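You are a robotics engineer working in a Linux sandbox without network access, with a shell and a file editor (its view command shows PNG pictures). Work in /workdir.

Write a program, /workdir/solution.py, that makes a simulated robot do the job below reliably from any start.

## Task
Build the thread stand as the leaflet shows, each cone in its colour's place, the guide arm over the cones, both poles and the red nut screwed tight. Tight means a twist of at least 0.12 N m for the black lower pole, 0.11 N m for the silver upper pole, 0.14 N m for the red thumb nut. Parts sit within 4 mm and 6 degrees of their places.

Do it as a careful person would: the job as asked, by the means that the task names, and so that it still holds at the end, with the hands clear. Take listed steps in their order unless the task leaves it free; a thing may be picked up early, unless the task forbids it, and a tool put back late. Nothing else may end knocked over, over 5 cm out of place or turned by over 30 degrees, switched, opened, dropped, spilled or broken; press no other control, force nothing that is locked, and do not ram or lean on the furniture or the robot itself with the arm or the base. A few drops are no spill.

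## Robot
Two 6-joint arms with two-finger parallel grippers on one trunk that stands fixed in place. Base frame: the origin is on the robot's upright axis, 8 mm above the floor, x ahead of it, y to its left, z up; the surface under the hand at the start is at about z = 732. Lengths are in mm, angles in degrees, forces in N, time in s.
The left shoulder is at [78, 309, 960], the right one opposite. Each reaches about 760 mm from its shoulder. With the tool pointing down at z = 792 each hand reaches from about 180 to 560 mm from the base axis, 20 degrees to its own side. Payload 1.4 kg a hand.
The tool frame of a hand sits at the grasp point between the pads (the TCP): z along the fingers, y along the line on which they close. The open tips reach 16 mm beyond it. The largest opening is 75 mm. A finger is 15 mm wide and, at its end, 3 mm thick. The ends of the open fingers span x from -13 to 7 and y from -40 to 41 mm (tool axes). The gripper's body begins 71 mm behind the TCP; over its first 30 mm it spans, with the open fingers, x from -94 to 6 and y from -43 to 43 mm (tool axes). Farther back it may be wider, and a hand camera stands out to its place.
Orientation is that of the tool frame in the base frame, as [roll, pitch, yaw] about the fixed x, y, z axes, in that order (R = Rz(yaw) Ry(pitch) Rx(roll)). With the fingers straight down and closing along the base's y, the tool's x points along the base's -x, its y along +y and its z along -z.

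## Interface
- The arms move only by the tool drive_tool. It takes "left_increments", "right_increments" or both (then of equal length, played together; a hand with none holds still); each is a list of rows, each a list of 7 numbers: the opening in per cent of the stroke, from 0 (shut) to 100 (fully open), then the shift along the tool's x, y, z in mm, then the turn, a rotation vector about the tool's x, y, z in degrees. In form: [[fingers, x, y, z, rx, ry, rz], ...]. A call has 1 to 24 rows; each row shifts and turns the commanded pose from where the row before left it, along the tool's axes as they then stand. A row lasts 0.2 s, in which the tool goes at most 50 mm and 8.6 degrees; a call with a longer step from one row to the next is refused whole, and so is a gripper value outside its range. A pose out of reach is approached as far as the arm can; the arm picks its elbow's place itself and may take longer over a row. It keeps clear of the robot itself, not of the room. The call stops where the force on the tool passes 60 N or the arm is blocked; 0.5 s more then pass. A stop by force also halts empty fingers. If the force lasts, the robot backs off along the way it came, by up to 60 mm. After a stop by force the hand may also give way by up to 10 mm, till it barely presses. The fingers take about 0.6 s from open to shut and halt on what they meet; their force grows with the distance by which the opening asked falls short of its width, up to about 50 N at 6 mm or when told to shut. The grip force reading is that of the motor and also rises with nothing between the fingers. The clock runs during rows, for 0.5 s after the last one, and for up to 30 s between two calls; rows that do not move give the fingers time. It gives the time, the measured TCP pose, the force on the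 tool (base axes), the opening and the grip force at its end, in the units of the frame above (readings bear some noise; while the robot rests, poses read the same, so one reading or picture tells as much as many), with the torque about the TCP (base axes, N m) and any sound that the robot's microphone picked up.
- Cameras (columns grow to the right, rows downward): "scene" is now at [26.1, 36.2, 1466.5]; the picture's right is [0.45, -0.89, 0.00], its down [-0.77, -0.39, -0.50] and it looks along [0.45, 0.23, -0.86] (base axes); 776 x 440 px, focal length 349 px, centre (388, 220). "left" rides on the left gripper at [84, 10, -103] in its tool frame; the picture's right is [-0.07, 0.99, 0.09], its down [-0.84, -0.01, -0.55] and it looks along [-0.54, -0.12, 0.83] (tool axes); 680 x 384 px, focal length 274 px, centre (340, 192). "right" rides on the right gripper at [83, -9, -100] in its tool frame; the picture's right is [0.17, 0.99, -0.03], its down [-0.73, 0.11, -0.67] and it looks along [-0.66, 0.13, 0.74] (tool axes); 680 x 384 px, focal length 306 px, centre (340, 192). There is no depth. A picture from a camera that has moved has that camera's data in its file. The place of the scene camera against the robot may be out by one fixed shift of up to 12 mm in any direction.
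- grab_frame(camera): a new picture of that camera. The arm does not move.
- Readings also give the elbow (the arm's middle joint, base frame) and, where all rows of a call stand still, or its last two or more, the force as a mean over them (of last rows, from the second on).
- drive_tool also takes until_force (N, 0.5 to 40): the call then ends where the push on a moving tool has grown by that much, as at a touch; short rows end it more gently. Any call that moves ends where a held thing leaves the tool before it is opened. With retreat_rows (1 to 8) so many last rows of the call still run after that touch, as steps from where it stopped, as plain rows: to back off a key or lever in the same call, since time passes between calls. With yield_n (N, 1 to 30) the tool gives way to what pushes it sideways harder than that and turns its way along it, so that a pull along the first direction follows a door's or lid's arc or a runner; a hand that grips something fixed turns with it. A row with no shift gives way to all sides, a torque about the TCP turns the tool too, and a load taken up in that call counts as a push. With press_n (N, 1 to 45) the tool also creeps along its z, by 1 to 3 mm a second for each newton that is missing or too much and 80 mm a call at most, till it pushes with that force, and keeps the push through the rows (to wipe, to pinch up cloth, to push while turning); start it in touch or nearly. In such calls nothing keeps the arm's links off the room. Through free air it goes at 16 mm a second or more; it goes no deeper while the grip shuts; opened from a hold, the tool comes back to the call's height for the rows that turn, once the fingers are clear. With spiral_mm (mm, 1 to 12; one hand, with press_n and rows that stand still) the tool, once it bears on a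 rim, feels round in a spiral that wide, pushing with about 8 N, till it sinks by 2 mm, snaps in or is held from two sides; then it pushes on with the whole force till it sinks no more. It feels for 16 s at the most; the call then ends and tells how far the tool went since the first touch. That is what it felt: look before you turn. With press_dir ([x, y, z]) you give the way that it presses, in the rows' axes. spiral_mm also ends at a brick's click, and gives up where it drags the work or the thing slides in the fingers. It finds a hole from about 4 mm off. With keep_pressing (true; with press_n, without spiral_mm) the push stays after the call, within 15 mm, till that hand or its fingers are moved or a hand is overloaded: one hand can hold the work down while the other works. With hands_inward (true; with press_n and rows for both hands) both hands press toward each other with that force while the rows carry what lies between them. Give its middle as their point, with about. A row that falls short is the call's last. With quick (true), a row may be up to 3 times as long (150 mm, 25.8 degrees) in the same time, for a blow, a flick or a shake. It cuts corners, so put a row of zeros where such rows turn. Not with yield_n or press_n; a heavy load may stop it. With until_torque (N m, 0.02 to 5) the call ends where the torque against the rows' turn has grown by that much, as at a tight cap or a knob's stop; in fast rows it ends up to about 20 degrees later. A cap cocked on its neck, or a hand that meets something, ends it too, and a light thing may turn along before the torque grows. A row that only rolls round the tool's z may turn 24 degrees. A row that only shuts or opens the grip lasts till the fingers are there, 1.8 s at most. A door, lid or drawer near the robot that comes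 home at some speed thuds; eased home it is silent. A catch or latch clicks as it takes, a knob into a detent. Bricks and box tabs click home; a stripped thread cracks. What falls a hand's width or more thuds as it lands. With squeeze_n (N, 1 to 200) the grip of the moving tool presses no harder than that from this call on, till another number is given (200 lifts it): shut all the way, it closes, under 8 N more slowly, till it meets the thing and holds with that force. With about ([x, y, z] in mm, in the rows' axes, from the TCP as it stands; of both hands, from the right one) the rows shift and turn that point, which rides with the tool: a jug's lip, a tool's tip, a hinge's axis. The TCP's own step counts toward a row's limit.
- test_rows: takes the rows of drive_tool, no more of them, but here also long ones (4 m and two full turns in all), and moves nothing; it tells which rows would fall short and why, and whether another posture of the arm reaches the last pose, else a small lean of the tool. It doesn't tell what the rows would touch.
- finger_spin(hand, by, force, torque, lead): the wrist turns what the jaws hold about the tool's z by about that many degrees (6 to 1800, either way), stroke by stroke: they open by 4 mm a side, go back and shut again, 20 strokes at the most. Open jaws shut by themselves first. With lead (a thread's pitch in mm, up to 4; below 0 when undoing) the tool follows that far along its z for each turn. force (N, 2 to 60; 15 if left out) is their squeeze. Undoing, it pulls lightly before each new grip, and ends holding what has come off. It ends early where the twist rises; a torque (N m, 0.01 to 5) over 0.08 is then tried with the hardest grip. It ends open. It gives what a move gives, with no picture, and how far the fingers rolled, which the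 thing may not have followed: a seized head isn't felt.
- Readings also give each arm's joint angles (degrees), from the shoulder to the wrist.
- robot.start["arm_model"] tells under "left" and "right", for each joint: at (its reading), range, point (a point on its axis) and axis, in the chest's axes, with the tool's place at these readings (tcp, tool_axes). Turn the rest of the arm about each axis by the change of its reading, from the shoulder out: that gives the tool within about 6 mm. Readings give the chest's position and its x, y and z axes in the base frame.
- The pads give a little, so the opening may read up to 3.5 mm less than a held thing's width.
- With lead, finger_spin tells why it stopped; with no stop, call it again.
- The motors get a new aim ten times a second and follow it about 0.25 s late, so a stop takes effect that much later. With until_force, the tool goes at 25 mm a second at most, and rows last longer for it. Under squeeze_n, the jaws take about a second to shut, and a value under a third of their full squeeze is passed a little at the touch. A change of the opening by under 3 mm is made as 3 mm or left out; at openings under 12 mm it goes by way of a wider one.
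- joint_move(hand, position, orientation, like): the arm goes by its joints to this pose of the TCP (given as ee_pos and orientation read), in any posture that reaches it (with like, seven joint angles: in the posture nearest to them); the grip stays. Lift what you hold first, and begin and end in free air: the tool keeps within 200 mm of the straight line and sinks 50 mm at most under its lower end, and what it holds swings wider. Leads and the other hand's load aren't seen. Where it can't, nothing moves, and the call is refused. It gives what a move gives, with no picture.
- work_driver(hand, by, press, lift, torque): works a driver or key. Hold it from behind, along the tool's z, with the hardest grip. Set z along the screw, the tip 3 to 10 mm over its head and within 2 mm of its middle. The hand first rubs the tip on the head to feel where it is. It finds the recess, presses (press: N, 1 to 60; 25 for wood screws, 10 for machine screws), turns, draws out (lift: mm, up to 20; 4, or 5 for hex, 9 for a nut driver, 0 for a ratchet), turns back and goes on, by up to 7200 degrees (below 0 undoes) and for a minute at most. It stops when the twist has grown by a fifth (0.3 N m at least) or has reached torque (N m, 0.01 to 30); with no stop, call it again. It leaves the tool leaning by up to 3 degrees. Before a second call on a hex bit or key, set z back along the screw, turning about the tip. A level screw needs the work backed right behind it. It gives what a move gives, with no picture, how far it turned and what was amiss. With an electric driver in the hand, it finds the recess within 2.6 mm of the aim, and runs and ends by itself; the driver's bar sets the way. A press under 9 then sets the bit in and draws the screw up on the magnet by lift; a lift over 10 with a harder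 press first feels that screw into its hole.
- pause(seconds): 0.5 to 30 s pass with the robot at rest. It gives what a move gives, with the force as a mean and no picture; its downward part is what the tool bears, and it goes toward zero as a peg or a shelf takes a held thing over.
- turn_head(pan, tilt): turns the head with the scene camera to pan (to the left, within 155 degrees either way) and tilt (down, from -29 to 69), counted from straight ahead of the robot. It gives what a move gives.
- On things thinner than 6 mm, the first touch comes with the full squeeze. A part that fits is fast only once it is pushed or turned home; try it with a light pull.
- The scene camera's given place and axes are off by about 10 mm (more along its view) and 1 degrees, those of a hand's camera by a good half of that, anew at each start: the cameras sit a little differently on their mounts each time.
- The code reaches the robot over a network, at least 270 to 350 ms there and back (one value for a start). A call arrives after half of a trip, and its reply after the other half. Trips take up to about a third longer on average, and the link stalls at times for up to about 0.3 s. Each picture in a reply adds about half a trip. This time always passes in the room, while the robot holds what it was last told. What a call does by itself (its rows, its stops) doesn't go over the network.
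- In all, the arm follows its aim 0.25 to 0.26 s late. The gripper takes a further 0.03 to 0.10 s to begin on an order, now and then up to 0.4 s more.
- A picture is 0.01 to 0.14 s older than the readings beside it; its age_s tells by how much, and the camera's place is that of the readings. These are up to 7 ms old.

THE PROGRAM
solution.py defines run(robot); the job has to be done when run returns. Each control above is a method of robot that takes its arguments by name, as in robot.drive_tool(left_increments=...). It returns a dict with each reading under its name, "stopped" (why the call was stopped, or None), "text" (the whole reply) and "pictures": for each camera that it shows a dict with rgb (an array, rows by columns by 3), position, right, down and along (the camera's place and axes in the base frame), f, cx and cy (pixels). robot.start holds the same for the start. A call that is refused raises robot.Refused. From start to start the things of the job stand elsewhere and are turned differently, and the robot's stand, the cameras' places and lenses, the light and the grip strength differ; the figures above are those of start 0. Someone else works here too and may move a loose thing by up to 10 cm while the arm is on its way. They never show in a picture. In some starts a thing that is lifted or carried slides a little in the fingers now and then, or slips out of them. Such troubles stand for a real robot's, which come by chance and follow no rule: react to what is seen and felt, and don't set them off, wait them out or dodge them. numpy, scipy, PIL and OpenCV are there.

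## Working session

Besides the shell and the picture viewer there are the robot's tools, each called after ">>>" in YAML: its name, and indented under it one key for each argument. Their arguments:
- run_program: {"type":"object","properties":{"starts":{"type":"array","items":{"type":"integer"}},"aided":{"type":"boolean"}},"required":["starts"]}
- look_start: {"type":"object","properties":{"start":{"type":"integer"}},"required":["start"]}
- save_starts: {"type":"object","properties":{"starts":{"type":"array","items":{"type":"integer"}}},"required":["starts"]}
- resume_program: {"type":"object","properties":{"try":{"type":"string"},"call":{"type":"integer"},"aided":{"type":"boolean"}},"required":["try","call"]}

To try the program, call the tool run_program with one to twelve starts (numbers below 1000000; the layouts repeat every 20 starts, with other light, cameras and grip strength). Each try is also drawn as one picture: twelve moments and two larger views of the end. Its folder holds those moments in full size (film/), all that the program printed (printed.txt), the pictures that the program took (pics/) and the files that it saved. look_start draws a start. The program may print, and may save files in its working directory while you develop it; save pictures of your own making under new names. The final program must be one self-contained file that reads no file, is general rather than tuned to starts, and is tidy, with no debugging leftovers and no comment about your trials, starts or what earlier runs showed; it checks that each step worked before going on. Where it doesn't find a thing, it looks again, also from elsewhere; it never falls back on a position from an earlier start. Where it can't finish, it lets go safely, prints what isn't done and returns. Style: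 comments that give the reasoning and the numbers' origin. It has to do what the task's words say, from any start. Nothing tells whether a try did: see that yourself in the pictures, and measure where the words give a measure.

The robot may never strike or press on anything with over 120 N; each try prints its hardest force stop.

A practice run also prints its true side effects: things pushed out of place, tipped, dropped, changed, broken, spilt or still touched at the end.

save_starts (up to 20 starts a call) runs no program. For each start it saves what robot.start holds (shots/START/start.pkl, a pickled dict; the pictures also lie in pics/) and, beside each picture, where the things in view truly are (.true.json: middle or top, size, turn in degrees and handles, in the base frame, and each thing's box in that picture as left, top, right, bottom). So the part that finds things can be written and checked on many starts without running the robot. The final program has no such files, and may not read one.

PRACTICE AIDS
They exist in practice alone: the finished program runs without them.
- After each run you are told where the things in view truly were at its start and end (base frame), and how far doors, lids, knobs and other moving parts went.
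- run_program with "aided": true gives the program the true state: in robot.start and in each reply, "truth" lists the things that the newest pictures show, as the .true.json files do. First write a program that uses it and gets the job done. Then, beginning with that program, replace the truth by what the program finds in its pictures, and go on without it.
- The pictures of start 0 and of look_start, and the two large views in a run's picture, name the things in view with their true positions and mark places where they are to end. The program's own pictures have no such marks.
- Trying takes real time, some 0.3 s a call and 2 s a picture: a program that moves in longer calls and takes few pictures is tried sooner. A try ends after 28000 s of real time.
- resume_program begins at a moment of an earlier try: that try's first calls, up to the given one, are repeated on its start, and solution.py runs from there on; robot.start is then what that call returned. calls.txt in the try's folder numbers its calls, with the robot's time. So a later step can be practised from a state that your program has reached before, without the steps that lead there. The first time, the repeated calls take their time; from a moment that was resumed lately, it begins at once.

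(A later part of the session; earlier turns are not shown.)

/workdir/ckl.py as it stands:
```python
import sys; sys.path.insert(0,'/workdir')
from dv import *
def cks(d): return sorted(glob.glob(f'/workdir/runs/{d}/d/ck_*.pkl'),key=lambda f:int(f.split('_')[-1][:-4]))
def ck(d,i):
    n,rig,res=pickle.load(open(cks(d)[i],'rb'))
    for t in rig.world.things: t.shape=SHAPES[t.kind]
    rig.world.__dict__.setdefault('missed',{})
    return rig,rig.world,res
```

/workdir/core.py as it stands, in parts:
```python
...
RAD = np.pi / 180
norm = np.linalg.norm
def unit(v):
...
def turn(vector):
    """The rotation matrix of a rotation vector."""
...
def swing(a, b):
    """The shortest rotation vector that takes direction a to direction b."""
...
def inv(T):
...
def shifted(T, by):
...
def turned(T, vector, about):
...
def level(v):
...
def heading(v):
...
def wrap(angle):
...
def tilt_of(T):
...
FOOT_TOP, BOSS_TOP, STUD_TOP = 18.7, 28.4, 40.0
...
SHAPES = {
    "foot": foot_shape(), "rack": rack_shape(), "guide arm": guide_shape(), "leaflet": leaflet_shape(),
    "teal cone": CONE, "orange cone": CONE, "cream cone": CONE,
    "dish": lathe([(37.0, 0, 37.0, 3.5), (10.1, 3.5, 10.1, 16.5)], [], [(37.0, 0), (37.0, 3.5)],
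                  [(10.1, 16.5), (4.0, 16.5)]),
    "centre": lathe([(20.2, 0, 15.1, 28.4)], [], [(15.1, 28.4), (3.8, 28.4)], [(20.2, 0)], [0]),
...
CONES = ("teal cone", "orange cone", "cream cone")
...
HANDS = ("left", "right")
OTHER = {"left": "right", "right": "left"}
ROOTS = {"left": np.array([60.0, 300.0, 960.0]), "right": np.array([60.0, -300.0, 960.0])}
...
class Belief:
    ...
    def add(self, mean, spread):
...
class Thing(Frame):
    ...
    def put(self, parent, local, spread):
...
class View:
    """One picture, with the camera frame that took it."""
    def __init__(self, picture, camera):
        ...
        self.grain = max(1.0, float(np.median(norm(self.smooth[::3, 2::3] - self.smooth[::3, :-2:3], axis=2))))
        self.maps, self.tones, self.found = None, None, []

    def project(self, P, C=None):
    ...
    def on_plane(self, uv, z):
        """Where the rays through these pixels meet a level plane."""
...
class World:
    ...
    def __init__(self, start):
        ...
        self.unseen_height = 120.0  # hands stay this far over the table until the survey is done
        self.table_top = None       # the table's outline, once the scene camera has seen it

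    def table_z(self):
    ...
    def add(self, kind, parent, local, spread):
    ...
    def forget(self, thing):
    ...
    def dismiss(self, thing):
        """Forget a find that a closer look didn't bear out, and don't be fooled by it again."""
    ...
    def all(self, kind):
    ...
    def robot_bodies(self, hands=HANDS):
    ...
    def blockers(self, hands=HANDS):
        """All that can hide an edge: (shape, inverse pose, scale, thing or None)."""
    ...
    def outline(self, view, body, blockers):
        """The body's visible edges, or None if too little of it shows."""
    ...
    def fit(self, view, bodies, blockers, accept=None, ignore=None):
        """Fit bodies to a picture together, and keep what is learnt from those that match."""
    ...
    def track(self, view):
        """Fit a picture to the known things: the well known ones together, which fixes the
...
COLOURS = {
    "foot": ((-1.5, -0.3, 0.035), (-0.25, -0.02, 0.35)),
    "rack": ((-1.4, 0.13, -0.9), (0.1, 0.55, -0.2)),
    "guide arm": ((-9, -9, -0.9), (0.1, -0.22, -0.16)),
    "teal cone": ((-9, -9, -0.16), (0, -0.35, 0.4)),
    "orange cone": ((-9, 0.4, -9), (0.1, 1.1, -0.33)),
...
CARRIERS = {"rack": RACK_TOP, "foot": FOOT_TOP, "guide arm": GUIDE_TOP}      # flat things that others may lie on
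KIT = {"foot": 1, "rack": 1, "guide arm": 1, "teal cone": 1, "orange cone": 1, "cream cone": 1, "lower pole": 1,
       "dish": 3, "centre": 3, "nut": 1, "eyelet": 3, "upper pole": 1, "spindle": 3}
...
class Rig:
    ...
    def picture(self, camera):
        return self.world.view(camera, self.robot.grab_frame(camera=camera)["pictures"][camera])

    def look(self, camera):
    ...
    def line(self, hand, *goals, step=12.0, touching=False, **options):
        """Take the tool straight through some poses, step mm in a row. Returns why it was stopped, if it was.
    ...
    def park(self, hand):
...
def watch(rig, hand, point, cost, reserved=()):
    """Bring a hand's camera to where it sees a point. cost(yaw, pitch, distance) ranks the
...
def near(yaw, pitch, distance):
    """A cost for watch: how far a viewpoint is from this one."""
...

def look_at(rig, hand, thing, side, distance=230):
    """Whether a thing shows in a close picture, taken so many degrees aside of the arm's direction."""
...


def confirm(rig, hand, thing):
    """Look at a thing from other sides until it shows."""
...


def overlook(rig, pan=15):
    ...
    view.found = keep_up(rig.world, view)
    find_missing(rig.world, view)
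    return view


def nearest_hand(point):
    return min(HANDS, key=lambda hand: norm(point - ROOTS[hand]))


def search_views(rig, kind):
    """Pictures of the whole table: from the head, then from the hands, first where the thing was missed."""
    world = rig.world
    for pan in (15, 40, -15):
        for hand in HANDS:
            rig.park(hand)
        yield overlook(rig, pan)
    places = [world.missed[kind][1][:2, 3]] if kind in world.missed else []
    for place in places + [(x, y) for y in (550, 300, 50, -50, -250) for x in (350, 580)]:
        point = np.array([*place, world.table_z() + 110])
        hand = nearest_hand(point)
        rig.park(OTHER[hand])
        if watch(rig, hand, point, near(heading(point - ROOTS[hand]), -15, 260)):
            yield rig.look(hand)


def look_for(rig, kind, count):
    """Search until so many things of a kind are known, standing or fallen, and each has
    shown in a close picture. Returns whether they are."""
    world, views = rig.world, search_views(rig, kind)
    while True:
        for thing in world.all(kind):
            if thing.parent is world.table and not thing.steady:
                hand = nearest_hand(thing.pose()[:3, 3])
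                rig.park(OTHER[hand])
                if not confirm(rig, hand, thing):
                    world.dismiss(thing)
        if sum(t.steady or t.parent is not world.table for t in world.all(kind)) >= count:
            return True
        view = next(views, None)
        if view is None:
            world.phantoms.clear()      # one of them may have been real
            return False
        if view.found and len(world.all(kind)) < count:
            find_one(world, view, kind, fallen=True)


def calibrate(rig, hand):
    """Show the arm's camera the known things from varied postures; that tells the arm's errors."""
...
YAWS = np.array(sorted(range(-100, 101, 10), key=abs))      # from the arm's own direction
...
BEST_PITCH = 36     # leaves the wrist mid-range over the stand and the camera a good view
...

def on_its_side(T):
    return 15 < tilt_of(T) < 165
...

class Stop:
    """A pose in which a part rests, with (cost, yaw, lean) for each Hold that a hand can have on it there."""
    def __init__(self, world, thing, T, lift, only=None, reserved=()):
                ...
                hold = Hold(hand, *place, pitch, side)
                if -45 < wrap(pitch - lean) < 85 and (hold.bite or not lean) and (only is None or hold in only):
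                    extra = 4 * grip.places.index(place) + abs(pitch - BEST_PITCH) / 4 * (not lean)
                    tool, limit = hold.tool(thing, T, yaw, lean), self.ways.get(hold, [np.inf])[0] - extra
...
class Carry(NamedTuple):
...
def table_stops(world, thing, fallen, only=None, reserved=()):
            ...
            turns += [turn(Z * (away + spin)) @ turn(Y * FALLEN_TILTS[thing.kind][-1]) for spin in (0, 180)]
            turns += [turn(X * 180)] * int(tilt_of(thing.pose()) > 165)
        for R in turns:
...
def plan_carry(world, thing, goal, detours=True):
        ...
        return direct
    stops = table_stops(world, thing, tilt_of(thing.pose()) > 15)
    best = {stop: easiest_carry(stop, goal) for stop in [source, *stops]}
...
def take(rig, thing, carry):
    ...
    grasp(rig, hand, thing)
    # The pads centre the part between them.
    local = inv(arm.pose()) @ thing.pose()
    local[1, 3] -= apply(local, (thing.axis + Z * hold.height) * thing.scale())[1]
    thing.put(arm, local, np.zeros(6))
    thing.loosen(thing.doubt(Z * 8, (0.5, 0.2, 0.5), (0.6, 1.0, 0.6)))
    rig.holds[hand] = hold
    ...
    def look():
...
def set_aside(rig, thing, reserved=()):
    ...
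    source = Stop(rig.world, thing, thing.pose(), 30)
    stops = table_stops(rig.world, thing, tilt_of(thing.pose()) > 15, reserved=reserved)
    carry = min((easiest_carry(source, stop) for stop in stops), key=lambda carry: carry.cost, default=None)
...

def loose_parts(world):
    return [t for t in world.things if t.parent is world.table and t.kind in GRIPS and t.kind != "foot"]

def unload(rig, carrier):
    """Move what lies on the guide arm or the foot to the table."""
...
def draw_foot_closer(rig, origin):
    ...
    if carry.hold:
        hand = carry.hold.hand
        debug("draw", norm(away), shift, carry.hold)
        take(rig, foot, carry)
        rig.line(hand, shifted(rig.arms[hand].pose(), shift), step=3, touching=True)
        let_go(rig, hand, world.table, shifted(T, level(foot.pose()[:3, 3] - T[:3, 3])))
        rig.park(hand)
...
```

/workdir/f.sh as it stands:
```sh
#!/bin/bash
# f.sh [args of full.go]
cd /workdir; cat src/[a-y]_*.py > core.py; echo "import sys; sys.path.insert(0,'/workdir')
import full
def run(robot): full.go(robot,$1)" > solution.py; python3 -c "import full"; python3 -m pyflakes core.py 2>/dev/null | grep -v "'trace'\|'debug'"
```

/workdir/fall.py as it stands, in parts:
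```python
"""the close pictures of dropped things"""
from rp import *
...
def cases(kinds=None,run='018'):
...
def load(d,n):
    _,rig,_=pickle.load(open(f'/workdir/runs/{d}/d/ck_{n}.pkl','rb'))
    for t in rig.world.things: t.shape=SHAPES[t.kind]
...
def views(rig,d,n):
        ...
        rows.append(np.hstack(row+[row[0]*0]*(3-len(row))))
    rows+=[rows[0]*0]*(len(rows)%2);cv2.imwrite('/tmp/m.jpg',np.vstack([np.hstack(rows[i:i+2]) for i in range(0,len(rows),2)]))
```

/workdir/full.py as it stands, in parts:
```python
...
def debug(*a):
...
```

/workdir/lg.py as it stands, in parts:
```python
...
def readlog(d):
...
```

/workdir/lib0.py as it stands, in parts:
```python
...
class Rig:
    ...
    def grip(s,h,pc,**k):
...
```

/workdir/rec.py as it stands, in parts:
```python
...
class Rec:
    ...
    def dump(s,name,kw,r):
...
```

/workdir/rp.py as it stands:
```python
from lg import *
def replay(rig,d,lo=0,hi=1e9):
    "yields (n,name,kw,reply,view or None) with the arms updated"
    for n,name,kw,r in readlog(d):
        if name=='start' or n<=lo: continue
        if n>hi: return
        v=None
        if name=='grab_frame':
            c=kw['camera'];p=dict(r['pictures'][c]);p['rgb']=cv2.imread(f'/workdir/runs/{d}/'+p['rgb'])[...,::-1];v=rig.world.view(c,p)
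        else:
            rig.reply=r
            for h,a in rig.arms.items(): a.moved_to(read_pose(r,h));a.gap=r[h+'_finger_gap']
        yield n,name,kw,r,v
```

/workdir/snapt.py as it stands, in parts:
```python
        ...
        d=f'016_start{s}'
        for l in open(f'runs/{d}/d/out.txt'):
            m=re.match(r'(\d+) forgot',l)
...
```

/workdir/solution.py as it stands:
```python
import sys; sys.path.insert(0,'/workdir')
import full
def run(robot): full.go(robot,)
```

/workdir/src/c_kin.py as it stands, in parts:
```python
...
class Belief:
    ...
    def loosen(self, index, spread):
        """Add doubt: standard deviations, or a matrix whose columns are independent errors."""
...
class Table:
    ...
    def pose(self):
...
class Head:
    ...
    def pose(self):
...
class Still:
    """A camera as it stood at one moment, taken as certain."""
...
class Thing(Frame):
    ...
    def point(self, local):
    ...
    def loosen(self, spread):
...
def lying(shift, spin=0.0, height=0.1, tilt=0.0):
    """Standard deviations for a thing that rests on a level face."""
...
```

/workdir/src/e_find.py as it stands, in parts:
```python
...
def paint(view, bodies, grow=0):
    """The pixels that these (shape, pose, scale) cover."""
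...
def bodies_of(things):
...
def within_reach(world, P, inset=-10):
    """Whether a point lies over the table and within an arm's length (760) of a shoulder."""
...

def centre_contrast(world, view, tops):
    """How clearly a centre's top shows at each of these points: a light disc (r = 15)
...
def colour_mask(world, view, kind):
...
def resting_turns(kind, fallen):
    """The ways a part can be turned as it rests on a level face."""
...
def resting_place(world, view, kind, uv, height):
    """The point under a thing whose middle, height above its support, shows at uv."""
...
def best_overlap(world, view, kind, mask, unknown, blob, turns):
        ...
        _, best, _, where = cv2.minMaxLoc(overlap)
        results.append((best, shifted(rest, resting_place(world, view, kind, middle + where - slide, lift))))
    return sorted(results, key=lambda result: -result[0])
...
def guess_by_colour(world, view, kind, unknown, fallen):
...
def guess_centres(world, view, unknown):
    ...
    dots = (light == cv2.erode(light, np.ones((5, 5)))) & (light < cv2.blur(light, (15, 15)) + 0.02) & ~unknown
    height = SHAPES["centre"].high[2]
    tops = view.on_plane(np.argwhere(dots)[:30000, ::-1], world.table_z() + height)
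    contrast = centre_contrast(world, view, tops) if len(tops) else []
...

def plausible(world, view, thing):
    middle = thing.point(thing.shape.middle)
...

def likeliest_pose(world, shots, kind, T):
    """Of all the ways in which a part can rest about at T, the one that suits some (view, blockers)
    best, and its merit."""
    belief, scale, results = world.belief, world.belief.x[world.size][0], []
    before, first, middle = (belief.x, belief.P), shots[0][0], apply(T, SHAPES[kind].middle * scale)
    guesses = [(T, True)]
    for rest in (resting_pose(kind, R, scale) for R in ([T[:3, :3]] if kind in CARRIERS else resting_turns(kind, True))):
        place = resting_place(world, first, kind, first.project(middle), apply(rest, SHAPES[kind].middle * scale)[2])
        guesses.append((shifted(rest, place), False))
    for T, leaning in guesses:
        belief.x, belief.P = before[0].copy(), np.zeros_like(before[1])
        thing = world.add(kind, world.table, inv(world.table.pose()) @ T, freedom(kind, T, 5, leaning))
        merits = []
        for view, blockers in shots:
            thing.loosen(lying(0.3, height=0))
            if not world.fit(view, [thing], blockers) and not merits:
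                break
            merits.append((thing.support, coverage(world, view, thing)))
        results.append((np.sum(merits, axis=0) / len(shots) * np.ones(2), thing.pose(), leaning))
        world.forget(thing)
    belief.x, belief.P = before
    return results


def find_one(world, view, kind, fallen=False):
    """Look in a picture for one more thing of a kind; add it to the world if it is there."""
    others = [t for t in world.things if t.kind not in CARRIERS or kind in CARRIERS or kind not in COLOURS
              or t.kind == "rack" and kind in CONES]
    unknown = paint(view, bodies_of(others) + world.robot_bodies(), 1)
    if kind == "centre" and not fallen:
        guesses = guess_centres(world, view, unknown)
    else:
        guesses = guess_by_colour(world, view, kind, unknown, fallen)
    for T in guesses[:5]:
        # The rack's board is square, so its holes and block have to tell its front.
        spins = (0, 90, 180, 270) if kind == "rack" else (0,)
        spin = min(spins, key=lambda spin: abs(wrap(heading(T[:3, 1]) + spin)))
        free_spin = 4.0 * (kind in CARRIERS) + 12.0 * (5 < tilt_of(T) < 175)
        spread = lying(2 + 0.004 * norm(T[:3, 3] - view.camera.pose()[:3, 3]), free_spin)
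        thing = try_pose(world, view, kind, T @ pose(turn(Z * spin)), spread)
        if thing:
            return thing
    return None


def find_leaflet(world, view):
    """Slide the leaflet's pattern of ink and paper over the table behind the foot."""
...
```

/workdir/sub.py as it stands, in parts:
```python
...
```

```bash
cd /workdir && cp p.py p2.py && cat > p.py <<'E'
from sub import *
cut('e','''    before, first, middle = ''','''    for T, leaning in guesses:''','''    before, first, shape = (belief.x, belief.P), shots[0][0], SHAPES[kind]
    blob = cv2.boundingRect(paint(first, [(shape, T, scale)]).astype(np.uint8))
    mask = colour_mask(world, first, kind).astype(np.float32) * (kind in COLOURS)
    turns = [turn(Z * heading(T[:3, 0]))] if kind in CARRIERS else resting_turns(kind, True)
    guesses = [(T, True)] + [(T, False) for _, T in best_overlap(world, first, kind, mask, 0 * mask, blob, turns)]
''')
sub('e','freedom(kind, T, 5, leaning))','freedom(kind, T, 1 + shape.radius / 8, leaning))')
sub('e','''        results.append((best, shifted(rest, resting_place(world, view, kind, middle + where - slide, lift))))''',
'''        uv = middle + (where - slide) * (best > 0)
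        results.append((best, shifted(rest, resting_place(world, view, kind, uv, lift))))''')
E
python3 p.py; ./f.sh; (python3 p2.py eyelet,spindle > /tmp/s1.txt 2>&1 & python3 p2.py centre,cone,pole > /tmp/s2.txt 2>&1; wait); cat /tmp/s1.txt /tmp/s2.txt | cut -d'|' -f1-3
```

```text
127 51 eyelet 54 1s 54: 1.66 [0.75 0.9 ] -127 | 90: 1.46 [0.63 0.83] -98 | L31: 1.12 [0.57 0.54] 175
127 157 spindle 0 1s 0: 1.66 [0.93 0.73] 0 | L0: 1.62 [0.91 0.7 ] 49 | 90: 0.79 [0.44 0.36] 66
129 103 eyelet 0 1s 0: 1.73 [0.79 0.94] 0 | L4: 1.67 [0.75 0.91] -46 | 54: 1.45 [0.62 0.82] 65 
129 208 spindle 107 1s 90: 0.96 [0.6  0.36] 124 | L11: 0.90 [0.56 0.34] -150 | 0: 0.46 [0.33 0.13] 0
133 112 eyelet 0 1s 0: 1.62 [0.7  0.92] 0 | 54: 1.45 [0.57 0.87] 160 | 180: 1.33 [0.52 0.82] -90 
133 207 spindle 90 1s 90: 1.08 [0.82 0.26] -87 | 0: 0.87 [0.53 0.34] 0 | L1: 0.80 [0.56 0.24] -119
134 90 eyelet 0 1s L1: 1.61 [0.71 0.9 ] -55 | 0: 1.60 [0.71 0.89] 0 | 54: 1.48 [0.63 0.85] 133 
134 212 spindle 49 1s 90: 1.21 [0.8  0.41] -48
135 91 eyelet 0 1s L9: 1.29 [0.7  0.59] -96 | 90: 1.21 [0.56 0.65] -23
135 206 spindle 0 1s L0: 1.44 [0.94 0.5 ] -110 | 0: 1.42 [0.91 0.5 ] 0 | 90: 0.87 [0.69 0.18] 40
137 100 eyelet 0 1s 0: 1.64 [0.75 0.89] 0 | 90: 1.47 [0.63 0.84] 171 | 54: 1.43 [0.61 0.82] 106 
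137 190 spindle 90 1s 90: 1.16 [1.   0.16] -91 | L11: 0.87 [0.79 0.08] -102 | 0: 0.70 [0.6 0.1] 0
147 55 eyelet 90 1s 90: 1.60 [0.69 0.92] -150 | 54: 1.42 [0.53 0.88] -171 | L8: 1.39 [0.57 0.82] 70 
147 86 eyelet 0 1s L13: 1.47 [0.61 0.86] -179 | 54: 1.37 [0.48 0.89] 176 | 90: 1.36 [0.52 0.84] -34 
147 170 spindle 90 1s 90: 1.10 [0.61 0.49] 94 | L37: 0.69 [0.46 0.24] 176
167 51 eyelet 90 1s 90: 1.62 [0.71 0.91] -131 | 54: 1.37 [0.55 0.82] -14 | 180: 1.33 [0.53 0.8 ] -90 
167 87 eyelet 90 1s 90: 1.54 [0.65 0.89] -125 | 54: 1.32 [0.51 0.82] -151 | L6: 1.19 [0.55 0.65] 156
127 123 centre 0 1s 0: 1.25 [0.7  0.55] 0 | L18: 1.19 [0.59 0.59] -149 | 100: 1.04 [0.44 0.59] -78
127 258 teal cone 94 2s 94: 1.50 [0.64 0.86] -101
129 176 centre 97 1s 100: 1.32 [0.55 0.76] 173
129 281 cream cone 94 2s 94: 0.98 [0.6  0.37] -2 | L8: 0.79 [0.53 0.26] 92
129 308 upper pole 90 1s 90: 1.11 [0.64 0.47] -141
133 165 centre 0 1s 0: 1.57 [0.68 0.89] 0 | L2: 1.48 [0.59 0.89] -164 | 100: 1.11 [0.34 0.76] 134
133 301 teal cone 94 1s 94: 0.89 [0.54 0.35] -1
134 141 centre 0 1s L0: 1.55 [0.74 0.81] -118 | 0: 1.53 [0.72 0.81] 0 | 100: 1.25 [0.5  0.75] 8
134 292 cream cone 94 1s 94: 1.71 [0.8  0.91] 170
135 134 centre 0 1s 0: 1.62 [0.69 0.93] 0 | L0: 1.61 [0.68 0.93] -158 | 100: 1.32 [0.52 0.8 ] 28
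135 342 upper pole 0 1s L0: 1.18 [0.86 0.32] -89 | 90: 0.56 [0.34 0.21] -134
137 154 centre 0 1s L1: 1.45 [0.78 0.67] 168 | 0: 1.44 [0.78 0.66] 0 | 100: 1.12 [0.49 0.63] 10 
147 141 centre 0 1s 0: 0.79 [0.6  0.19] 0 | L4: 0.79 [0.61 0.18] -32 | 100: 0.60 [0.43 0.17] 27
147 227 cream cone 0 1s 0: 1.64 [0.82 0.82] 0 | L1: 1.46 [0.71 0.75] 19
```

```bash
cd /workdir && cat > p.py <<'E'
from fall import *
rows=[];D=[]
for d,n,kind,p,tilt,yaw in cases(['eyelet']):
    rig=load(d,n);w=rig.world;shots=[]
    for t in w.all(kind): w.forget(t)
    A=[];b=[]
    for v in views(rig,d,n):
        w.track(v);v.camera=Still(v.camera);shots.append((v,w.blockers()))
        k,_,st,mid=cv2.connectedComponentsWithStats(colour_mask(w,v,kind).astype(np.uint8));mid=mid[1:][st[1:,4]>30];uv=mid[norm(mid-v.project(p),axis=1).argmin()];A.append(v.on_plane(uv,w.table_z()+8))
    print(d[-3:],n,np.array(A)[:,:2].ravel(),w.belief.x[w.size])
    T=pose(p=A[0]-Z*8);R=likeliest_pose(w,shots,kind,T)
    R=[r for r in R if not r[2] and abs(tilt_of(r[1])-tilt)<3];m,T,_=max(R,key=lambda r:r[0].sum());row=[]
    w.belief.P*=0
    for v,B in shots:
        t=w.add(kind,w.table,inv(w.table.pose())@T,freedom(kind,T,1.));w.FOUND=0.2;w.fit(v,[t],B);o=w.outline(v,t,B);uv=v.project(t.point(t.shape.middle))
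        im=cv2.resize(cv2.getRectSubPix(v.rgb[...,::-1].astype(np.uint8),(40,40),tuple(uv.tolist())),(200,200),interpolation=cv2.INTER_CUBIC)
        for u in v.project(t.point(o.points)): cv2.circle(im,tuple(np.round((u-uv)*5+99.5).astype(int).tolist()),1,(0,255,255),-1)
        cv2.putText(im,f'{d[-3:]} {n} {t.match:.2f}',(2,12),0,.4,(0,255,255));row.append(im);D.append((w,v,B,t.pose()));w.forget(t)
    rows.append(np.hstack(row+[row[0]*0]*(3-len(row))))
rows+=[rows[0]*0]*(len(rows)%2);cv2.imwrite('/tmp/m.jpg',np.vstack([np.hstack(rows[i:i+2]) for i in range(0,len(rows),2)]))
pickle.dump(D,open('/tmp/eye.pkl','wb'))
E
python3 p.py
```

```text
127 51 [419.49  25.36 419.82  27.01 419.56  25.68] [1.02]
129 103 [399.2  -11.61 399.33 -11.72 399.54 -11.66] [0.99]
133 112 [337.25  12.73 337.11  12.46 337.07  12.31] [1.02]
134 90 [500.42  42.11 500.3   41.94 500.36  42.01] [1.03]
135 91 [ 558.09 -116.35  559.95 -116.9 ] [1.02]
137 100 [510.48 121.41 510.26 121.18 510.2  121.28] [1.]
147 55 [433.21   5.23 433.73   6.03 433.62   5.71] [1.02]
147 86 [433.35   5.32 433.58   5.76 433.69   5.65] [1.03]
167 51 [413.13  35.88 413.65  36.55 413.22  36.57] [1.02]
167 87 [440.21  61.96 440.72  62.81 440.5   62.65] [1.02]
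```

View /tmp/m.jpg

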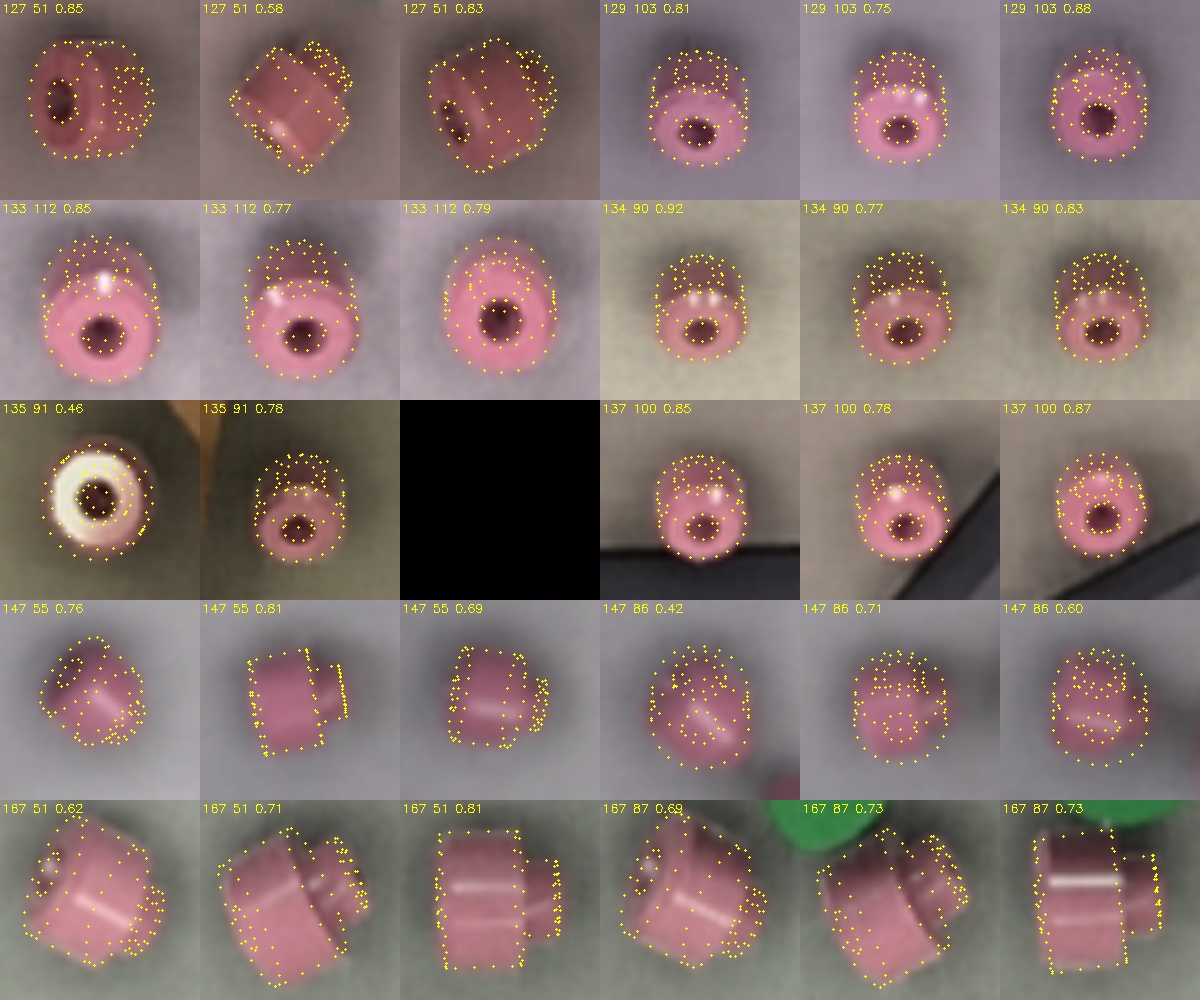

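```bash
cd /workdir && cat > p.py <<'E'
from sub import *
sub('e','if not world.fit(view, [thing], blockers) and not merits:','if not world.fit(view, [thing], blockers + [(shape, inv(thing.pose()), scale, thing)]) and thing.support < 0.3:')
E
python3 p.py; ./f.sh; (python3 p2.py eyelet,spindle > /tmp/s1.txt 2>&1 & python3 p2.py centre,cone,pole > /tmp/s2.txt 2>&1; wait); cat /tmp/s1.txt /tmp/s2.txt | cut -d'|' -f1-3
```

```text
127 51 eyelet 54 1s 54: 1.81 [0.9  0.91] -129 | 90: 1.50 [0.67 0.83] -98 | 180: 1.42 [0.58 0.83] -90 
127 157 spindle 0 2s L0: 1.68 [0.98 0.7 ] 48 | 0: 1.67 [0.97 0.7 ] 0 | 90: 0.78 [0.5  0.27] 4
129 103 eyelet 0 2s L3: 1.87 [0.93 0.94] -125 | 0: 1.86 [0.91 0.94] 0 | 90: 1.48 [0.61 0.86] -172 
129 208 spindle 107 2s 90: 0.97 [0.62 0.35] -56 | L9: 0.63 [0.43 0.19] -125 | 0: 0.24 [0.19 0.04] 0
133 112 eyelet 0 2s 0: 1.88 [0.95 0.93] 0 | L3: 1.84 [0.91 0.93] 179 | 90: 1.39 [0.59 0.8 ] 9 
133 207 spindle 90 2s 90: 1.09 [0.83 0.25] -87 | L2: 0.89 [0.65 0.24] -128 | 0: 0.84 [0.49 0.35] 0
134 90 eyelet 0 1s L1: 1.78 [0.87 0.91] -175 | 0: 1.75 [0.85 0.9 ] 0 | 54: 1.55 [0.68 0.87] 168 
134 212 spindle 49 1s 90: 1.22 [0.81 0.41] -48 | L27: 0.54 [0.43 0.11] -127
135 91 eyelet 0 1s L3: 1.38 [0.7  0.68] 172 | 0: 1.38 [0.67 0.71] 0 | 90: 1.35 [0.73 0.62] -104 
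135 206 spindle 0 2s 0: 1.44 [0.94 0.5 ] 0 | L0: 1.43 [0.91 0.52] -170 | 90: 0.88 [0.7  0.18] 40
137 100 eyelet 0 1s L5: 1.86 [0.97 0.89] -170 | 0: 1.85 [0.95 0.9 ] 0 | 54: 1.58 [0.74 0.84] 132 
137 190 spindle 90 2s 90: 1.16 [1.   0.16] -91 | L11: 0.87 [0.79 0.08] -102 | 0: 0.70 [0.6 0.1] 0
147 55 eyelet 90 1s 90: 1.71 [0.79 0.92] -150 | 54: 1.53 [0.64 0.89] -170 | 180: 1.34 [0.58 0.76] -90 
147 86 eyelet 0 1s L3: 1.84 [0.92 0.92] 147 | 0: 1.82 [0.91 0.91] 0 | 54: 1.49 [0.65 0.85] 149 
147 170 spindle 90 3s 90: 1.22 [0.74 0.47] 94 | L34: 0.70 [0.45 0.25] 126 | 0: 0.59 [0.41 0.18] 0
167 51 eyelet 90 2s 90: 1.72 [0.81 0.91] -131 | 54: 1.43 [0.54 0.89] -153 | L5: 1.36 [0.55 0.81] -98 
167 87 eyelet 90 2s 90: 1.65 [0.75 0.89] -124 | 54: 1.45 [0.68 0.76] -31 | 0: 1.32 [0.59 0.73] 0 
127 123 centre 0 3s 0: 1.34 [0.79 0.55] 0 | L0: 1.33 [0.78 0.55] 130 | 100: 1.21 [0.59 0.62] -130 
127 258 teal cone 94 3s 94: 1.70 [0.84 0.86] -100 | 0: 0.91 [0.39 0.51] 0 | L0: 0.35 [0.11 0.23] 0
129 176 centre 97 3s 100: 1.47 [0.7  0.77] 173 | 180: 1.21 [0.51 0.7 ] -90 | L0: 1.01 [0.42 0.59] 0 
129 281 cream cone 94 2s 94: 1.08 [0.68 0.4 ] -3 | 0: 0.73 [0.47 0.26] 0 | L10: 0.72 [0.49 0.23] 85
129 308 upper pole 90 3s 90: 1.14 [0.67 0.47] -141 | L11: 0.91 [0.51 0.4 ] -165 | 0: 0.26 [0.14 0.12] 0
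133 165 centre 0 3s 0: 1.67 [0.78 0.89] 0 | L1: 1.62 [0.73 0.89] -158 | 180: 1.31 [0.5  0.81] -90 
133 301 teal cone 94 3s 94: 1.06 [0.7  0.35] -1 | L0: 0.67 [0.38 0.29] 0 | 0: 0.48 [0.33 0.15] 0
134 141 centre 0 2s 0: 1.62 [0.8  0.81] 0 | L0: 1.62 [0.81 0.81] -75 | 100: 1.36 [0.6  0.76] -7 
134 292 cream cone 94 3s 94: 1.82 [0.9  0.91] 170 | L4: 1.32 [0.54 0.77] -26 | 0: 0.96 [0.39 0.57] 0
135 134 centre 0 2s 0: 1.70 [0.77 0.93] 0 | L0: 1.68 [0.75 0.93] -162 | 100: 1.43 [0.6  0.83] 16 
135 342 upper pole 0 2s L0: 1.23 [0.91 0.32] -94 | 0: 0.92 [0.57 0.34] 0 | 90: 0.91 [0.53 0.38] 156
137 154 centre 0 2s 0: 1.55 [0.89 0.66] 0 | L0: 1.55 [0.88 0.66] 165 | 100: 1.21 [0.58 0.63] -2 
147 141 centre 0 2s L3: 0.86 [0.68 0.18] -30 | 0: 0.86 [0.67 0.19] 0 | 180: 0.71 [0.53 0.18] -90 
147 227 cream cone 0 2s 0: 1.76 [0.95 0.82] 0 | L1: 1.51 [0.76 0.75] 20 | 94: 1.20 [0.48 0.72] -14
```

```bash
cd /workdir && python3 mont.py /tmp/m.jpg 3 0.6 runs/018_start129/d/028[357]_*.png runs/018_start133/d/030[357]_*.png
```

```text
(no output)
```

View /tmp/m.jpg

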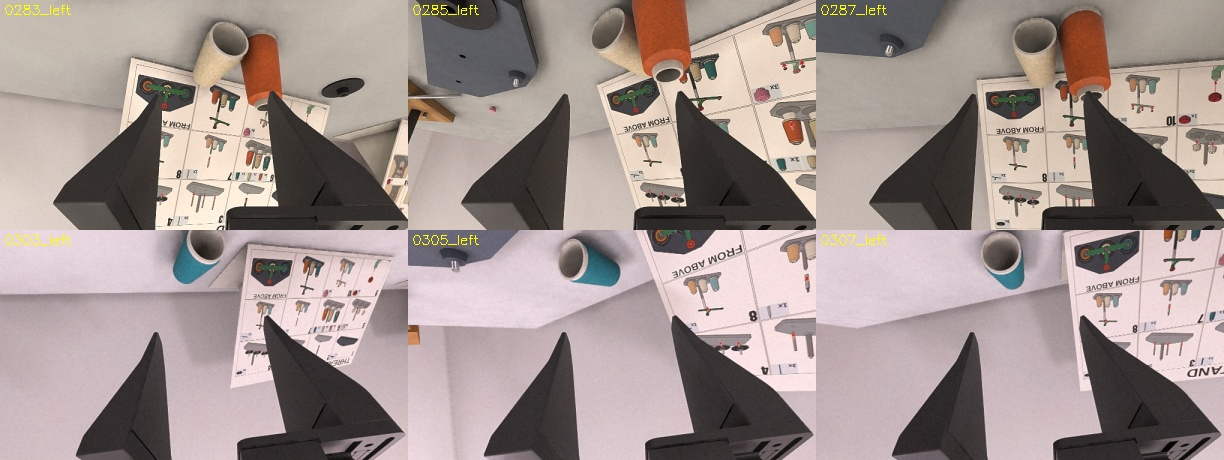

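```bash
cd /workdir && cat > p.py <<'E'
from fall import *
out=[]
for s in ('129','133','134','137'):
    d='018_start'+s;n=[int(l.split()[0]) for l in open(f'runs/{d}/d/out.txt') if 'DROP spindle' in l][0]
    L=[(m,r['pictures']['scene']) for m,name,kw,r in readlog(d) if name=='grab_frame' and kw['camera']=='scene']
    a=[p for m,p in L if m<n][-1];b=[p for m,p in L if m>n][0]
    A,B=(View(dict(p,rgb=cv2.imread(f'runs/{d}/'+p['rgb'])),None) for p in (a,b))
    D=norm(A.smooth-B.smooth,axis=2);print(A.grain,np.median(D),A.rgb.mean(),B.rgb.mean(),np.subtract(a['along'],b['along']))
    out.append(np.hstack([B.rgb[90:330,300:600],np.dstack([(D>t*B.grain)*255 for t in (3,5,8)])[90:330,300:600]]))
cv2.imwrite('/tmp/m.jpg',np.vstack([np.hstack(out[:2]),np.hstack(out[2:])]))
E
python3 p.py
```

```text
1.51665461063385 1.1647613 102.31139 102.30084 [0. 0. 0.]
2.797438144683838 2.4660273 114.17258 114.18491 [0. 0. 0.]
3.0146937370300293 2.6285806 130.40065 130.38799 [ 0. -0.  0.]
1.5085240602493286 1.0330849 131.3 131.31064 [0. 0. 0.][ WARN:0@0.356] global loadsave.cpp:1063 imwrite_ Unsupported depth image for selected encoder is fallbacked to CV_8U.
```

View /tmp/m.jpg

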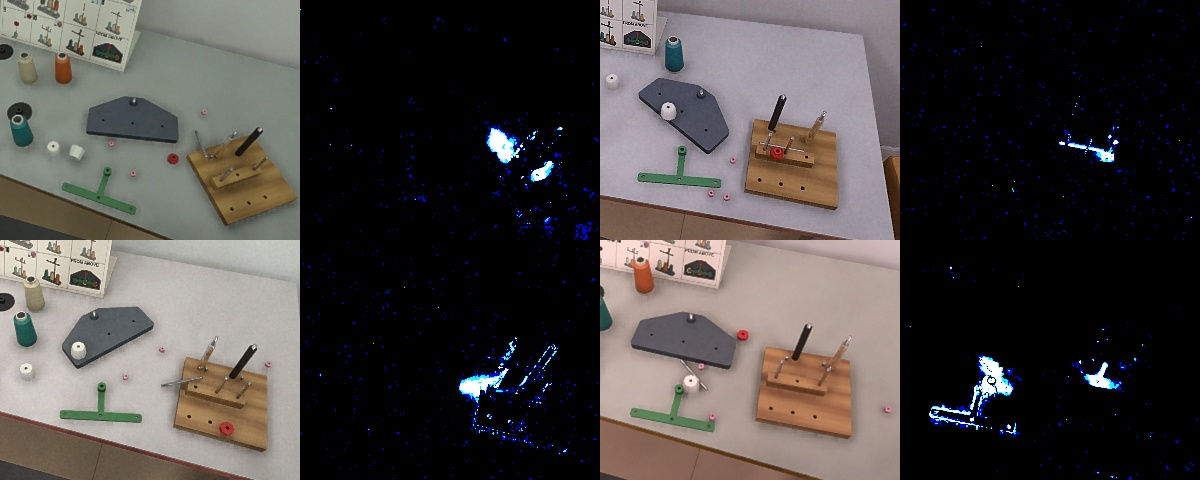

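```bash
cd /workdir && cat > p.py <<'E'
from sub import *
cut('e','def likeliest_pose(','def find_one(','''def likeliest_pose(world, shots, kind, T):
    """Of all the ways in which a part can rest about at T, the one that suits some (view, blockers) best.
    Returns the share of its edges that show, the pose, and whether it leans on something."""
    belief, scale, results = world.belief, world.belief.x[world.size][0], []
    before, first, shape = (belief.x, belief.P), shots[0][0], SHAPES[kind]
    blob = cv2.boundingRect(paint(first, [(shape, T, scale)]).astype(np.uint8))
    mask = colour_mask(world, first, kind).astype(np.float32) * (kind in COLOURS)
    turns = [turn(Z * heading(T[:3, 0]))] if kind in CARRIERS else resting_turns(kind, True)
    guesses = [(T, True)] + [(T, False) for _, T in best_overlap(world, first, kind, mask, 0 * mask, blob, turns)]
    for T, leaning in guesses:
        belief.x, belief.P = before[0].copy(), np.zeros_like(before[1])
        thing = world.add(kind, world.table, inv(world.table.pose()) @ T, freedom(kind, T, 1 + shape.radius / 8, leaning))
        support = covered = 0.0
        for view, blockers in shots:
            thing.loosen(lying(0.3, height=0))
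            world.fit(view, [thing], blockers + [(shape, inv(thing.pose()), scale, thing)])
            support += thing.support / len(shots)
            covered += coverage(world, view, thing) / len(shots)
        # The right face leads by 0.1 to 0.4. A leaning pose can mimic any other, so it has to do clearly better.
        merit = support + covered - 0.12 * leaning + 0.04 * (tilt_of(T) < 5)
        results.append((merit, support, thing.pose(), leaning))
        world.forget(thing)
    belief.x, belief.P = before
    return max(results, key=lambda result: result[0])[1:]


''')
cut('e','''    if kind == "centre" and not fallen:''','def find_leaflet(','''    if kind == "centre" and not fallen:
        guesses = guess_centres(world, view, unknown)
    else:
        guesses = guess_by_colour(world, view, kind, unknown, fallen)
    for T, leaning in itertools.product(guesses[:5], (False, True)[:1 + fallen]):
        # The rack's board is square, so its holes and block have to tell its front.
        spins = (0, 90, 180, 270) if kind == "rack" else (0,)
        spin = min(spins, key=lambda spin: abs(wrap(heading(T[:3, 1]) + spin)))
        ray = view.camera.pose()[:3, 3] - T[:3, 3]
        T = shifted(T @ pose(turn(Z * spin)), 9 * leaning * unit(ray))
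        thing = try_pose(world, view, kind, T, freedom(kind, T, 2 + 0.004 * norm(ray), leaning))
        if thing:
            return thing
    return None


''')
sub('e','''    others = [t for t in world.things if t.kind not in CARRIERS or kind in CARRIERS or kind not in COLOURS
              or t.kind == "rack" and kind in CONES]
    unknown = paint(view, bodies_of(others) + world.robot_bodies(), 1)
''','''    # White and steel have no colour of their own. Where it is known what has changed, they are sought only there.
    by_change = fallen and kind not in COLOURS and view.changed is not None
    vague = kind in CARRIERS or fallen and kind not in COLOURS and not by_change
    others = [t for t in world.things if t.kind not in CARRIERS or vague or t.kind == "rack" and kind in CONES]
    unknown = paint(view, bodies_of(others) + world.robot_bodies(), 1)
    if by_change:
        unknown |= ~view.changed
''')
cut('e','''    height = SHAPES["centre"].high[2]
''','def plausible(','''    height, guesses = SHAPES["centre"].high[2], []
    dots = np.argwhere(dots)[:30000, ::-1]
    for floor in world.table_z() + np.array([0, FOOT_TOP]) if len(dots) else ():
        contrast = centre_contrast(world, view, view.on_plane(dots, floor + height))
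        for i in np.flatnonzero(contrast > 0.05):
            place = resting_place(world, view, "centre", dots[i], height)
            if abs(place[2] - floor) < 6 and within_reach(world, place):
                guesses.append((contrast[i], pose(p=place)))
    return [T for _, T in sorted(guesses, key=lambda guess: -guess[0])]


''')
sub('d','self.maps, self.tones, self.found = None, None, []','self.maps, self.tones, self.changed, self.found = None, None, None, []')
sub('d','''        self.table_top = None ''','''        self.backdrop = None        # the head's pictures without the arms
        self.table_top = None ''')
sub('e','''def centre_contrast(''','''def note_changes(world, view):
    """Mark what differs from the head's earlier pictures. While a part is missing, these are kept as they were."""
    if world.backdrop is None:
        world.backdrop = view.smooth.copy()
        return
    if world.missed:
        view.changed = norm(view.smooth - world.backdrop, axis=2) > 5 * view.grain
    if all(len(world.all(kind)) == count for kind, count in KIT.items()):
        bare = ~paint(view, world.robot_bodies(), 6)
        world.backdrop[bare] = view.smooth[bare]


def centre_contrast(''')
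sub('g','''    find_missing(rig.world, view)
    return view
''','''    find_missing(rig.world, view)
    if pan == 15:
        note_changes(rig.world, view)
    return view
''')
cut('g','def look_at(','def confirm(','''def nearest_hand(point):
    return min(HANDS, key=lambda hand: norm(point - ROOTS[hand]))


def face(rig, hand, thing, side, distance=230):
    """Bring a camera close to a thing, so many degrees aside of the arm's direction."""
    P = thing.point(thing.shape.cloud)
    top = level(P.mean(0)) + Z * (P[:, 2].max() + 3)
    return watch(rig, hand, top, near(heading(top - ROOTS[hand]) + side, 15, distance))


def look_at(rig, hand, thing, side, distance=230):
    """Whether a thing shows in a close picture."""
    return face(rig, hand, thing, side, distance) and thing in rig.look(hand).found


''')
cut('g','def nearest_hand(point):\n    return min(HANDS, key=lambda hand: norm(point - ROOTS[hand]))\n\n\ndef search_views','def search_views','''def examine(rig, thing):
    """From afar, a fallen part can't be told from a standing one, nor always from clutter.
    Take close pictures from three sides, and keep the pose that suits them best, if any does."""
    world, shots = rig.world, []
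    hand = nearest_hand(thing.pose()[:3, 3])
    rig.park(OTHER[hand])
    for side in (35, -35, 0):
        if face(rig, hand, thing, side, 210):
            view = rig.picture(hand)
            world.track(view)
            view.camera = Still(view.camera)
            shots.append((view, [blocker for blocker in world.blockers() if blocker[3] is not thing]))
    support, T, leaning = likeliest_pose(world, shots, thing.kind, thing.pose()) if shots else (0, None, False)
    debug("examined", thing.kind, "%.2f" % support, thing.pose()[:3, 3], shots and (T[:3, 3], round(tilt_of(T))), leaning)
    if support < 0.62:
        world.dismiss(thing)
    else:
        thing.put(world.table, inv(world.table.pose()) @ T, 0.25 * np.array(freedom(thing.kind, T, 5, leaning)))
        thing.steady = thing.examined = True


def loose_parts(world):
    return [t for t in world.things if t.parent is world.table and t.kind not in ("foot", "rack", "leaflet")]


''')
cut('g','def look_for(','def calibrate(','''def look_for(rig, kind, count):
    """Search until so many things of a kind are known for sure, standing or fallen. Returns whether they are."""
    world, views = rig.world, search_views(rig, kind)

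    def doubtful():
        return [t for t in loose_parts(world) if t.kind == kind and not t.examined
                and (not t.steady or kind == "eyelet" or kind in world.missed)]

    while True:
        for thing in doubtful():
            examine(rig, thing)
        if len(world.all(kind)) >= count:
            return True
        view = next(views, None)
        if view is None:
            world.phantoms.clear()      # one of them may have been real
            return False
        if view.found and len(world.all(kind)) < count:
            find_one(world, view, kind, fallen=True)


''')
sub('g','for pan in (15, 40, -15):','for pan in (15, 40, -15, 15):')
cut('j','def loose_parts(','def unload(','')
# leaning parts
cut('h','def on_its_side(','class Stop:','''FALLEN = 35     # degrees; a part that is tilted less only leans on something


def on_its_side(T):
    return FALLEN < tilt_of(T) < 180 - FALLEN


def stances(T, root):
    """(yaw, lean): the headings from which level jaws can take a part at T, and how far it leans that way."""
    axis, spin = T[:3, 2], heading(T[:3, 0])
    if on_its_side(T):
        return [(heading(axis), tilt_of(T)), (heading(axis) + 180, -tilt_of(T))]
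    axes = [(yaw, turn(-Z * yaw) @ axis) for yaw in spin + np.round(heading(T[:3, 3] - root) - spin, -1) + YAWS]
    return [(yaw, np.arctan2(ahead, up) / RAD) for yaw, (ahead, aside, up) in axes if abs(aside) < np.sin(11 * RAD)]


''')
sub('h','''                if -45 < wrap(pitch - lean) < 85 and (hold.bite or not lean) and (only is None or hold in only):
                    extra = 4 * grip.places.index(place) + abs(pitch - BEST_PITCH) / 4 * (not lean)''',
'''                upright = abs(lean) < FALLEN
                if -45 < wrap(pitch - lean) < 85 and (hold.bite or upright) and (only is None or hold in only):
                    extra = 4 * grip.places.index(place) + abs(pitch - BEST_PITCH) / 4 * upright''')
sub('h','int(tilt_of(thing.pose()) > 165)','int(tilt_of(thing.pose()) > 180 - FALLEN)')
sub('h','tilt_of(thing.pose()) > 15)','tilt_of(thing.pose()) > FALLEN)')
sub('j','tilt_of(thing.pose()) > 15,','tilt_of(thing.pose()) > FALLEN,')
sub('i','''    # The pads centre the part between them.
    local = inv(arm.pose()) @ thing.pose()
''','''    # The pads centre the part between them, and may square one that leans.
    local = inv(arm.pose()) @ thing.pose()
    askew = swing(local[:3, 2], local[:3, 2] * (1, 0, 1)) * (tilt_of(thing.pose()) > 5)
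    local = turned(local, askew / 2, Z * (15 - hold.bite))
''')
sub('i','(0.5, 0.2, 0.5), (0.6, 1.0, 0.6)))','(0.5, 0.2, 0.5), np.add((0.6, 1.0, 0.6), norm(askew) / 2)))')
E
python3 p.py; ./f.sh; python3 - <<'E'
from rp import *
for s in ('135','129'):
  for n,name,kw,r in readlog('018_start'+s):
    if 58<=n<=76 and name=='drive_tool' and r['left_finger_gap']<40: print(n,len(kw['left_increments']),np.sum(kw['left_increments'],0)[1:4],r['left_ee_pos'],r['left_orientation'],r['left_force'],r['left_finger_gap'],r['stopped'])
E
python3 mont.py /tmp/m.jpg 2 0.4 runs/018_start135/d/o00[56]*.jpg runs/018_start135/d/o0070.jpg
```

```text
60 1 [0. 0. 0.] [653.4, 80.0, 790.1] [-176.3, 45.8, 164.2] [4.5, -1.4, 1.2] 26.6 None
61 1 [0. 0. 0.] [653.5, 80.4, 790.0] [-176.2, 45.8, 164.2] [4.8, -1.2, 0.1] 26.2 None
62 1 [0. 0. 0.] [653.5, 80.4, 790.0] [-176.2, 45.8, 164.2] [4.8, -2.0, 1.1] 26.2 None
63 12 [ 25.74  -1.84 -25.51] [628.3, 87.0, 793.2] [-176.4, 48.6, 163.9] [14.7, -4.4, -2.3] 25.1 None
64 1 [-9.86 -0.05  4.7 ] [628.4, 87.1, 791.9] [-176.5, 48.6, 163.9] [-3.5, 1.7, 0.4] 25.1 None
65 1 [0. 0. 0.] [603.5, -5.1, 785.2] [-174.6, 46.0, 159.7] [-2.9, 1.9, 0.0] 25.2 None
66 1 [0. 0. 0.] [603.2, -5.9, 785.4] [-174.6, 45.8, 159.6] [-5.3, 3.4, -0.3] 24.8 None
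67 1 [0. 0. 0.] [603.2, -5.9, 785.4] [-174.6, 45.8, 159.6] [-4.5, 2.5, 1.1] 24.8 None
68 12 [ 25.58   3.65 -25.6 ] [582.5, 8.5, 788.5] [-173.8, 48.9, 161.3] [11.6, -5.4, -8.9] 23.8 None
69 2 [-10.7    0.7    5.59] [583.6, 9.3, 788.1] [-173.8, 49.0, 161.6] [3.9, -1.7, -6.4] 23.8 None
```

```bash
cd /workdir && cat > p.py <<'E'
from sub import *
sub('j','''        hand = carry.hold.hand
        debug("draw"''','''        hand, arm = carry.hold.hand, rig.arms[carry.hold.hand]
        debug("draw"''')
sub('j','''        rig.line(hand, shifted(rig.arms[hand].pose(), shift), step=3, touching=True)
''','''        goal = shifted(arm.pose(), shift)
        rig.line(hand, goal, step=3, touching=True)
        # It takes about 10 N, for which the soft arm has to aim a centimetre farther.
        lag = level(goal[:3, 3] - arm.pose()[:3, 3])
        rig.line(hand, shifted(goal, unit(lag) * min(norm(lag), 14)), step=2, touching=True)
''')
E
python3 p.py; ./f.sh; cat mock.py | head -60; cat t1.py
```

```text
"""re-run the program that made a run on its logged replies (same code => same calls)"""
import pickle,cv2
class Done(BaseException): pass
class Mock:
    class Refused(Exception): pass
    def __init__(s,d):
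        s.d=d;f=open(f'/workdir/runs/{d}/d/log.pkl','rb');s.L=[]
        while True:
            try: s.L.append(pickle.load(f))
            except EOFError: break
        s.i=0;s.n=s.L[0][0];s.start=s.load(s.L[0][3])
    def load(s,r):
        r=dict(r);r['pictures']={c:dict(p,rgb=cv2.imread(f'/workdir/runs/{s.d}/'+p['rgb'])[...,::-1]) for c,p in r['pictures'].items()};return r
    def __getattr__(s,name):
        def f(**kw):
            s.i+=1
            if s.i>=len(s.L): raise Done('end')
            s.n,nm,k,r=s.L[s.i]
            if nm!=name or k.get('camera')!=kw.get('camera'): raise Done(('diverged',s.n,nm,name))
            return s.load(r)
        return f
from dv import *
import tr,sys
for i in map(int,sys.argv[1:]):
    s=pickle.load(open(f'shots/{i}/start.pkl','rb'));t0=time.time();w=World(s);v=w.view('scene',s['pictures']['scene']);find_table(w,v);find_missing(w,v)
    E,miss=compare(w,tr.truth(i));o=read_colour_order(w,v) if w.one('leaflet') else 'noleaf'
    print(i,round(time.time()-t0,1),E.mean(0),abs(E-np.median(E,0)).max(0),'miss',miss,'lack',[k for k,n in KIT.items() if len(w.all(k))<n],o and ''.join(x[0] for x in o),w.one('foot').pose()[:2,3],round(heading(w.one('foot').pose()[:3,1])))
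    cv2.imwrite(f'v/s{i}.png',overlay(w,v))
```

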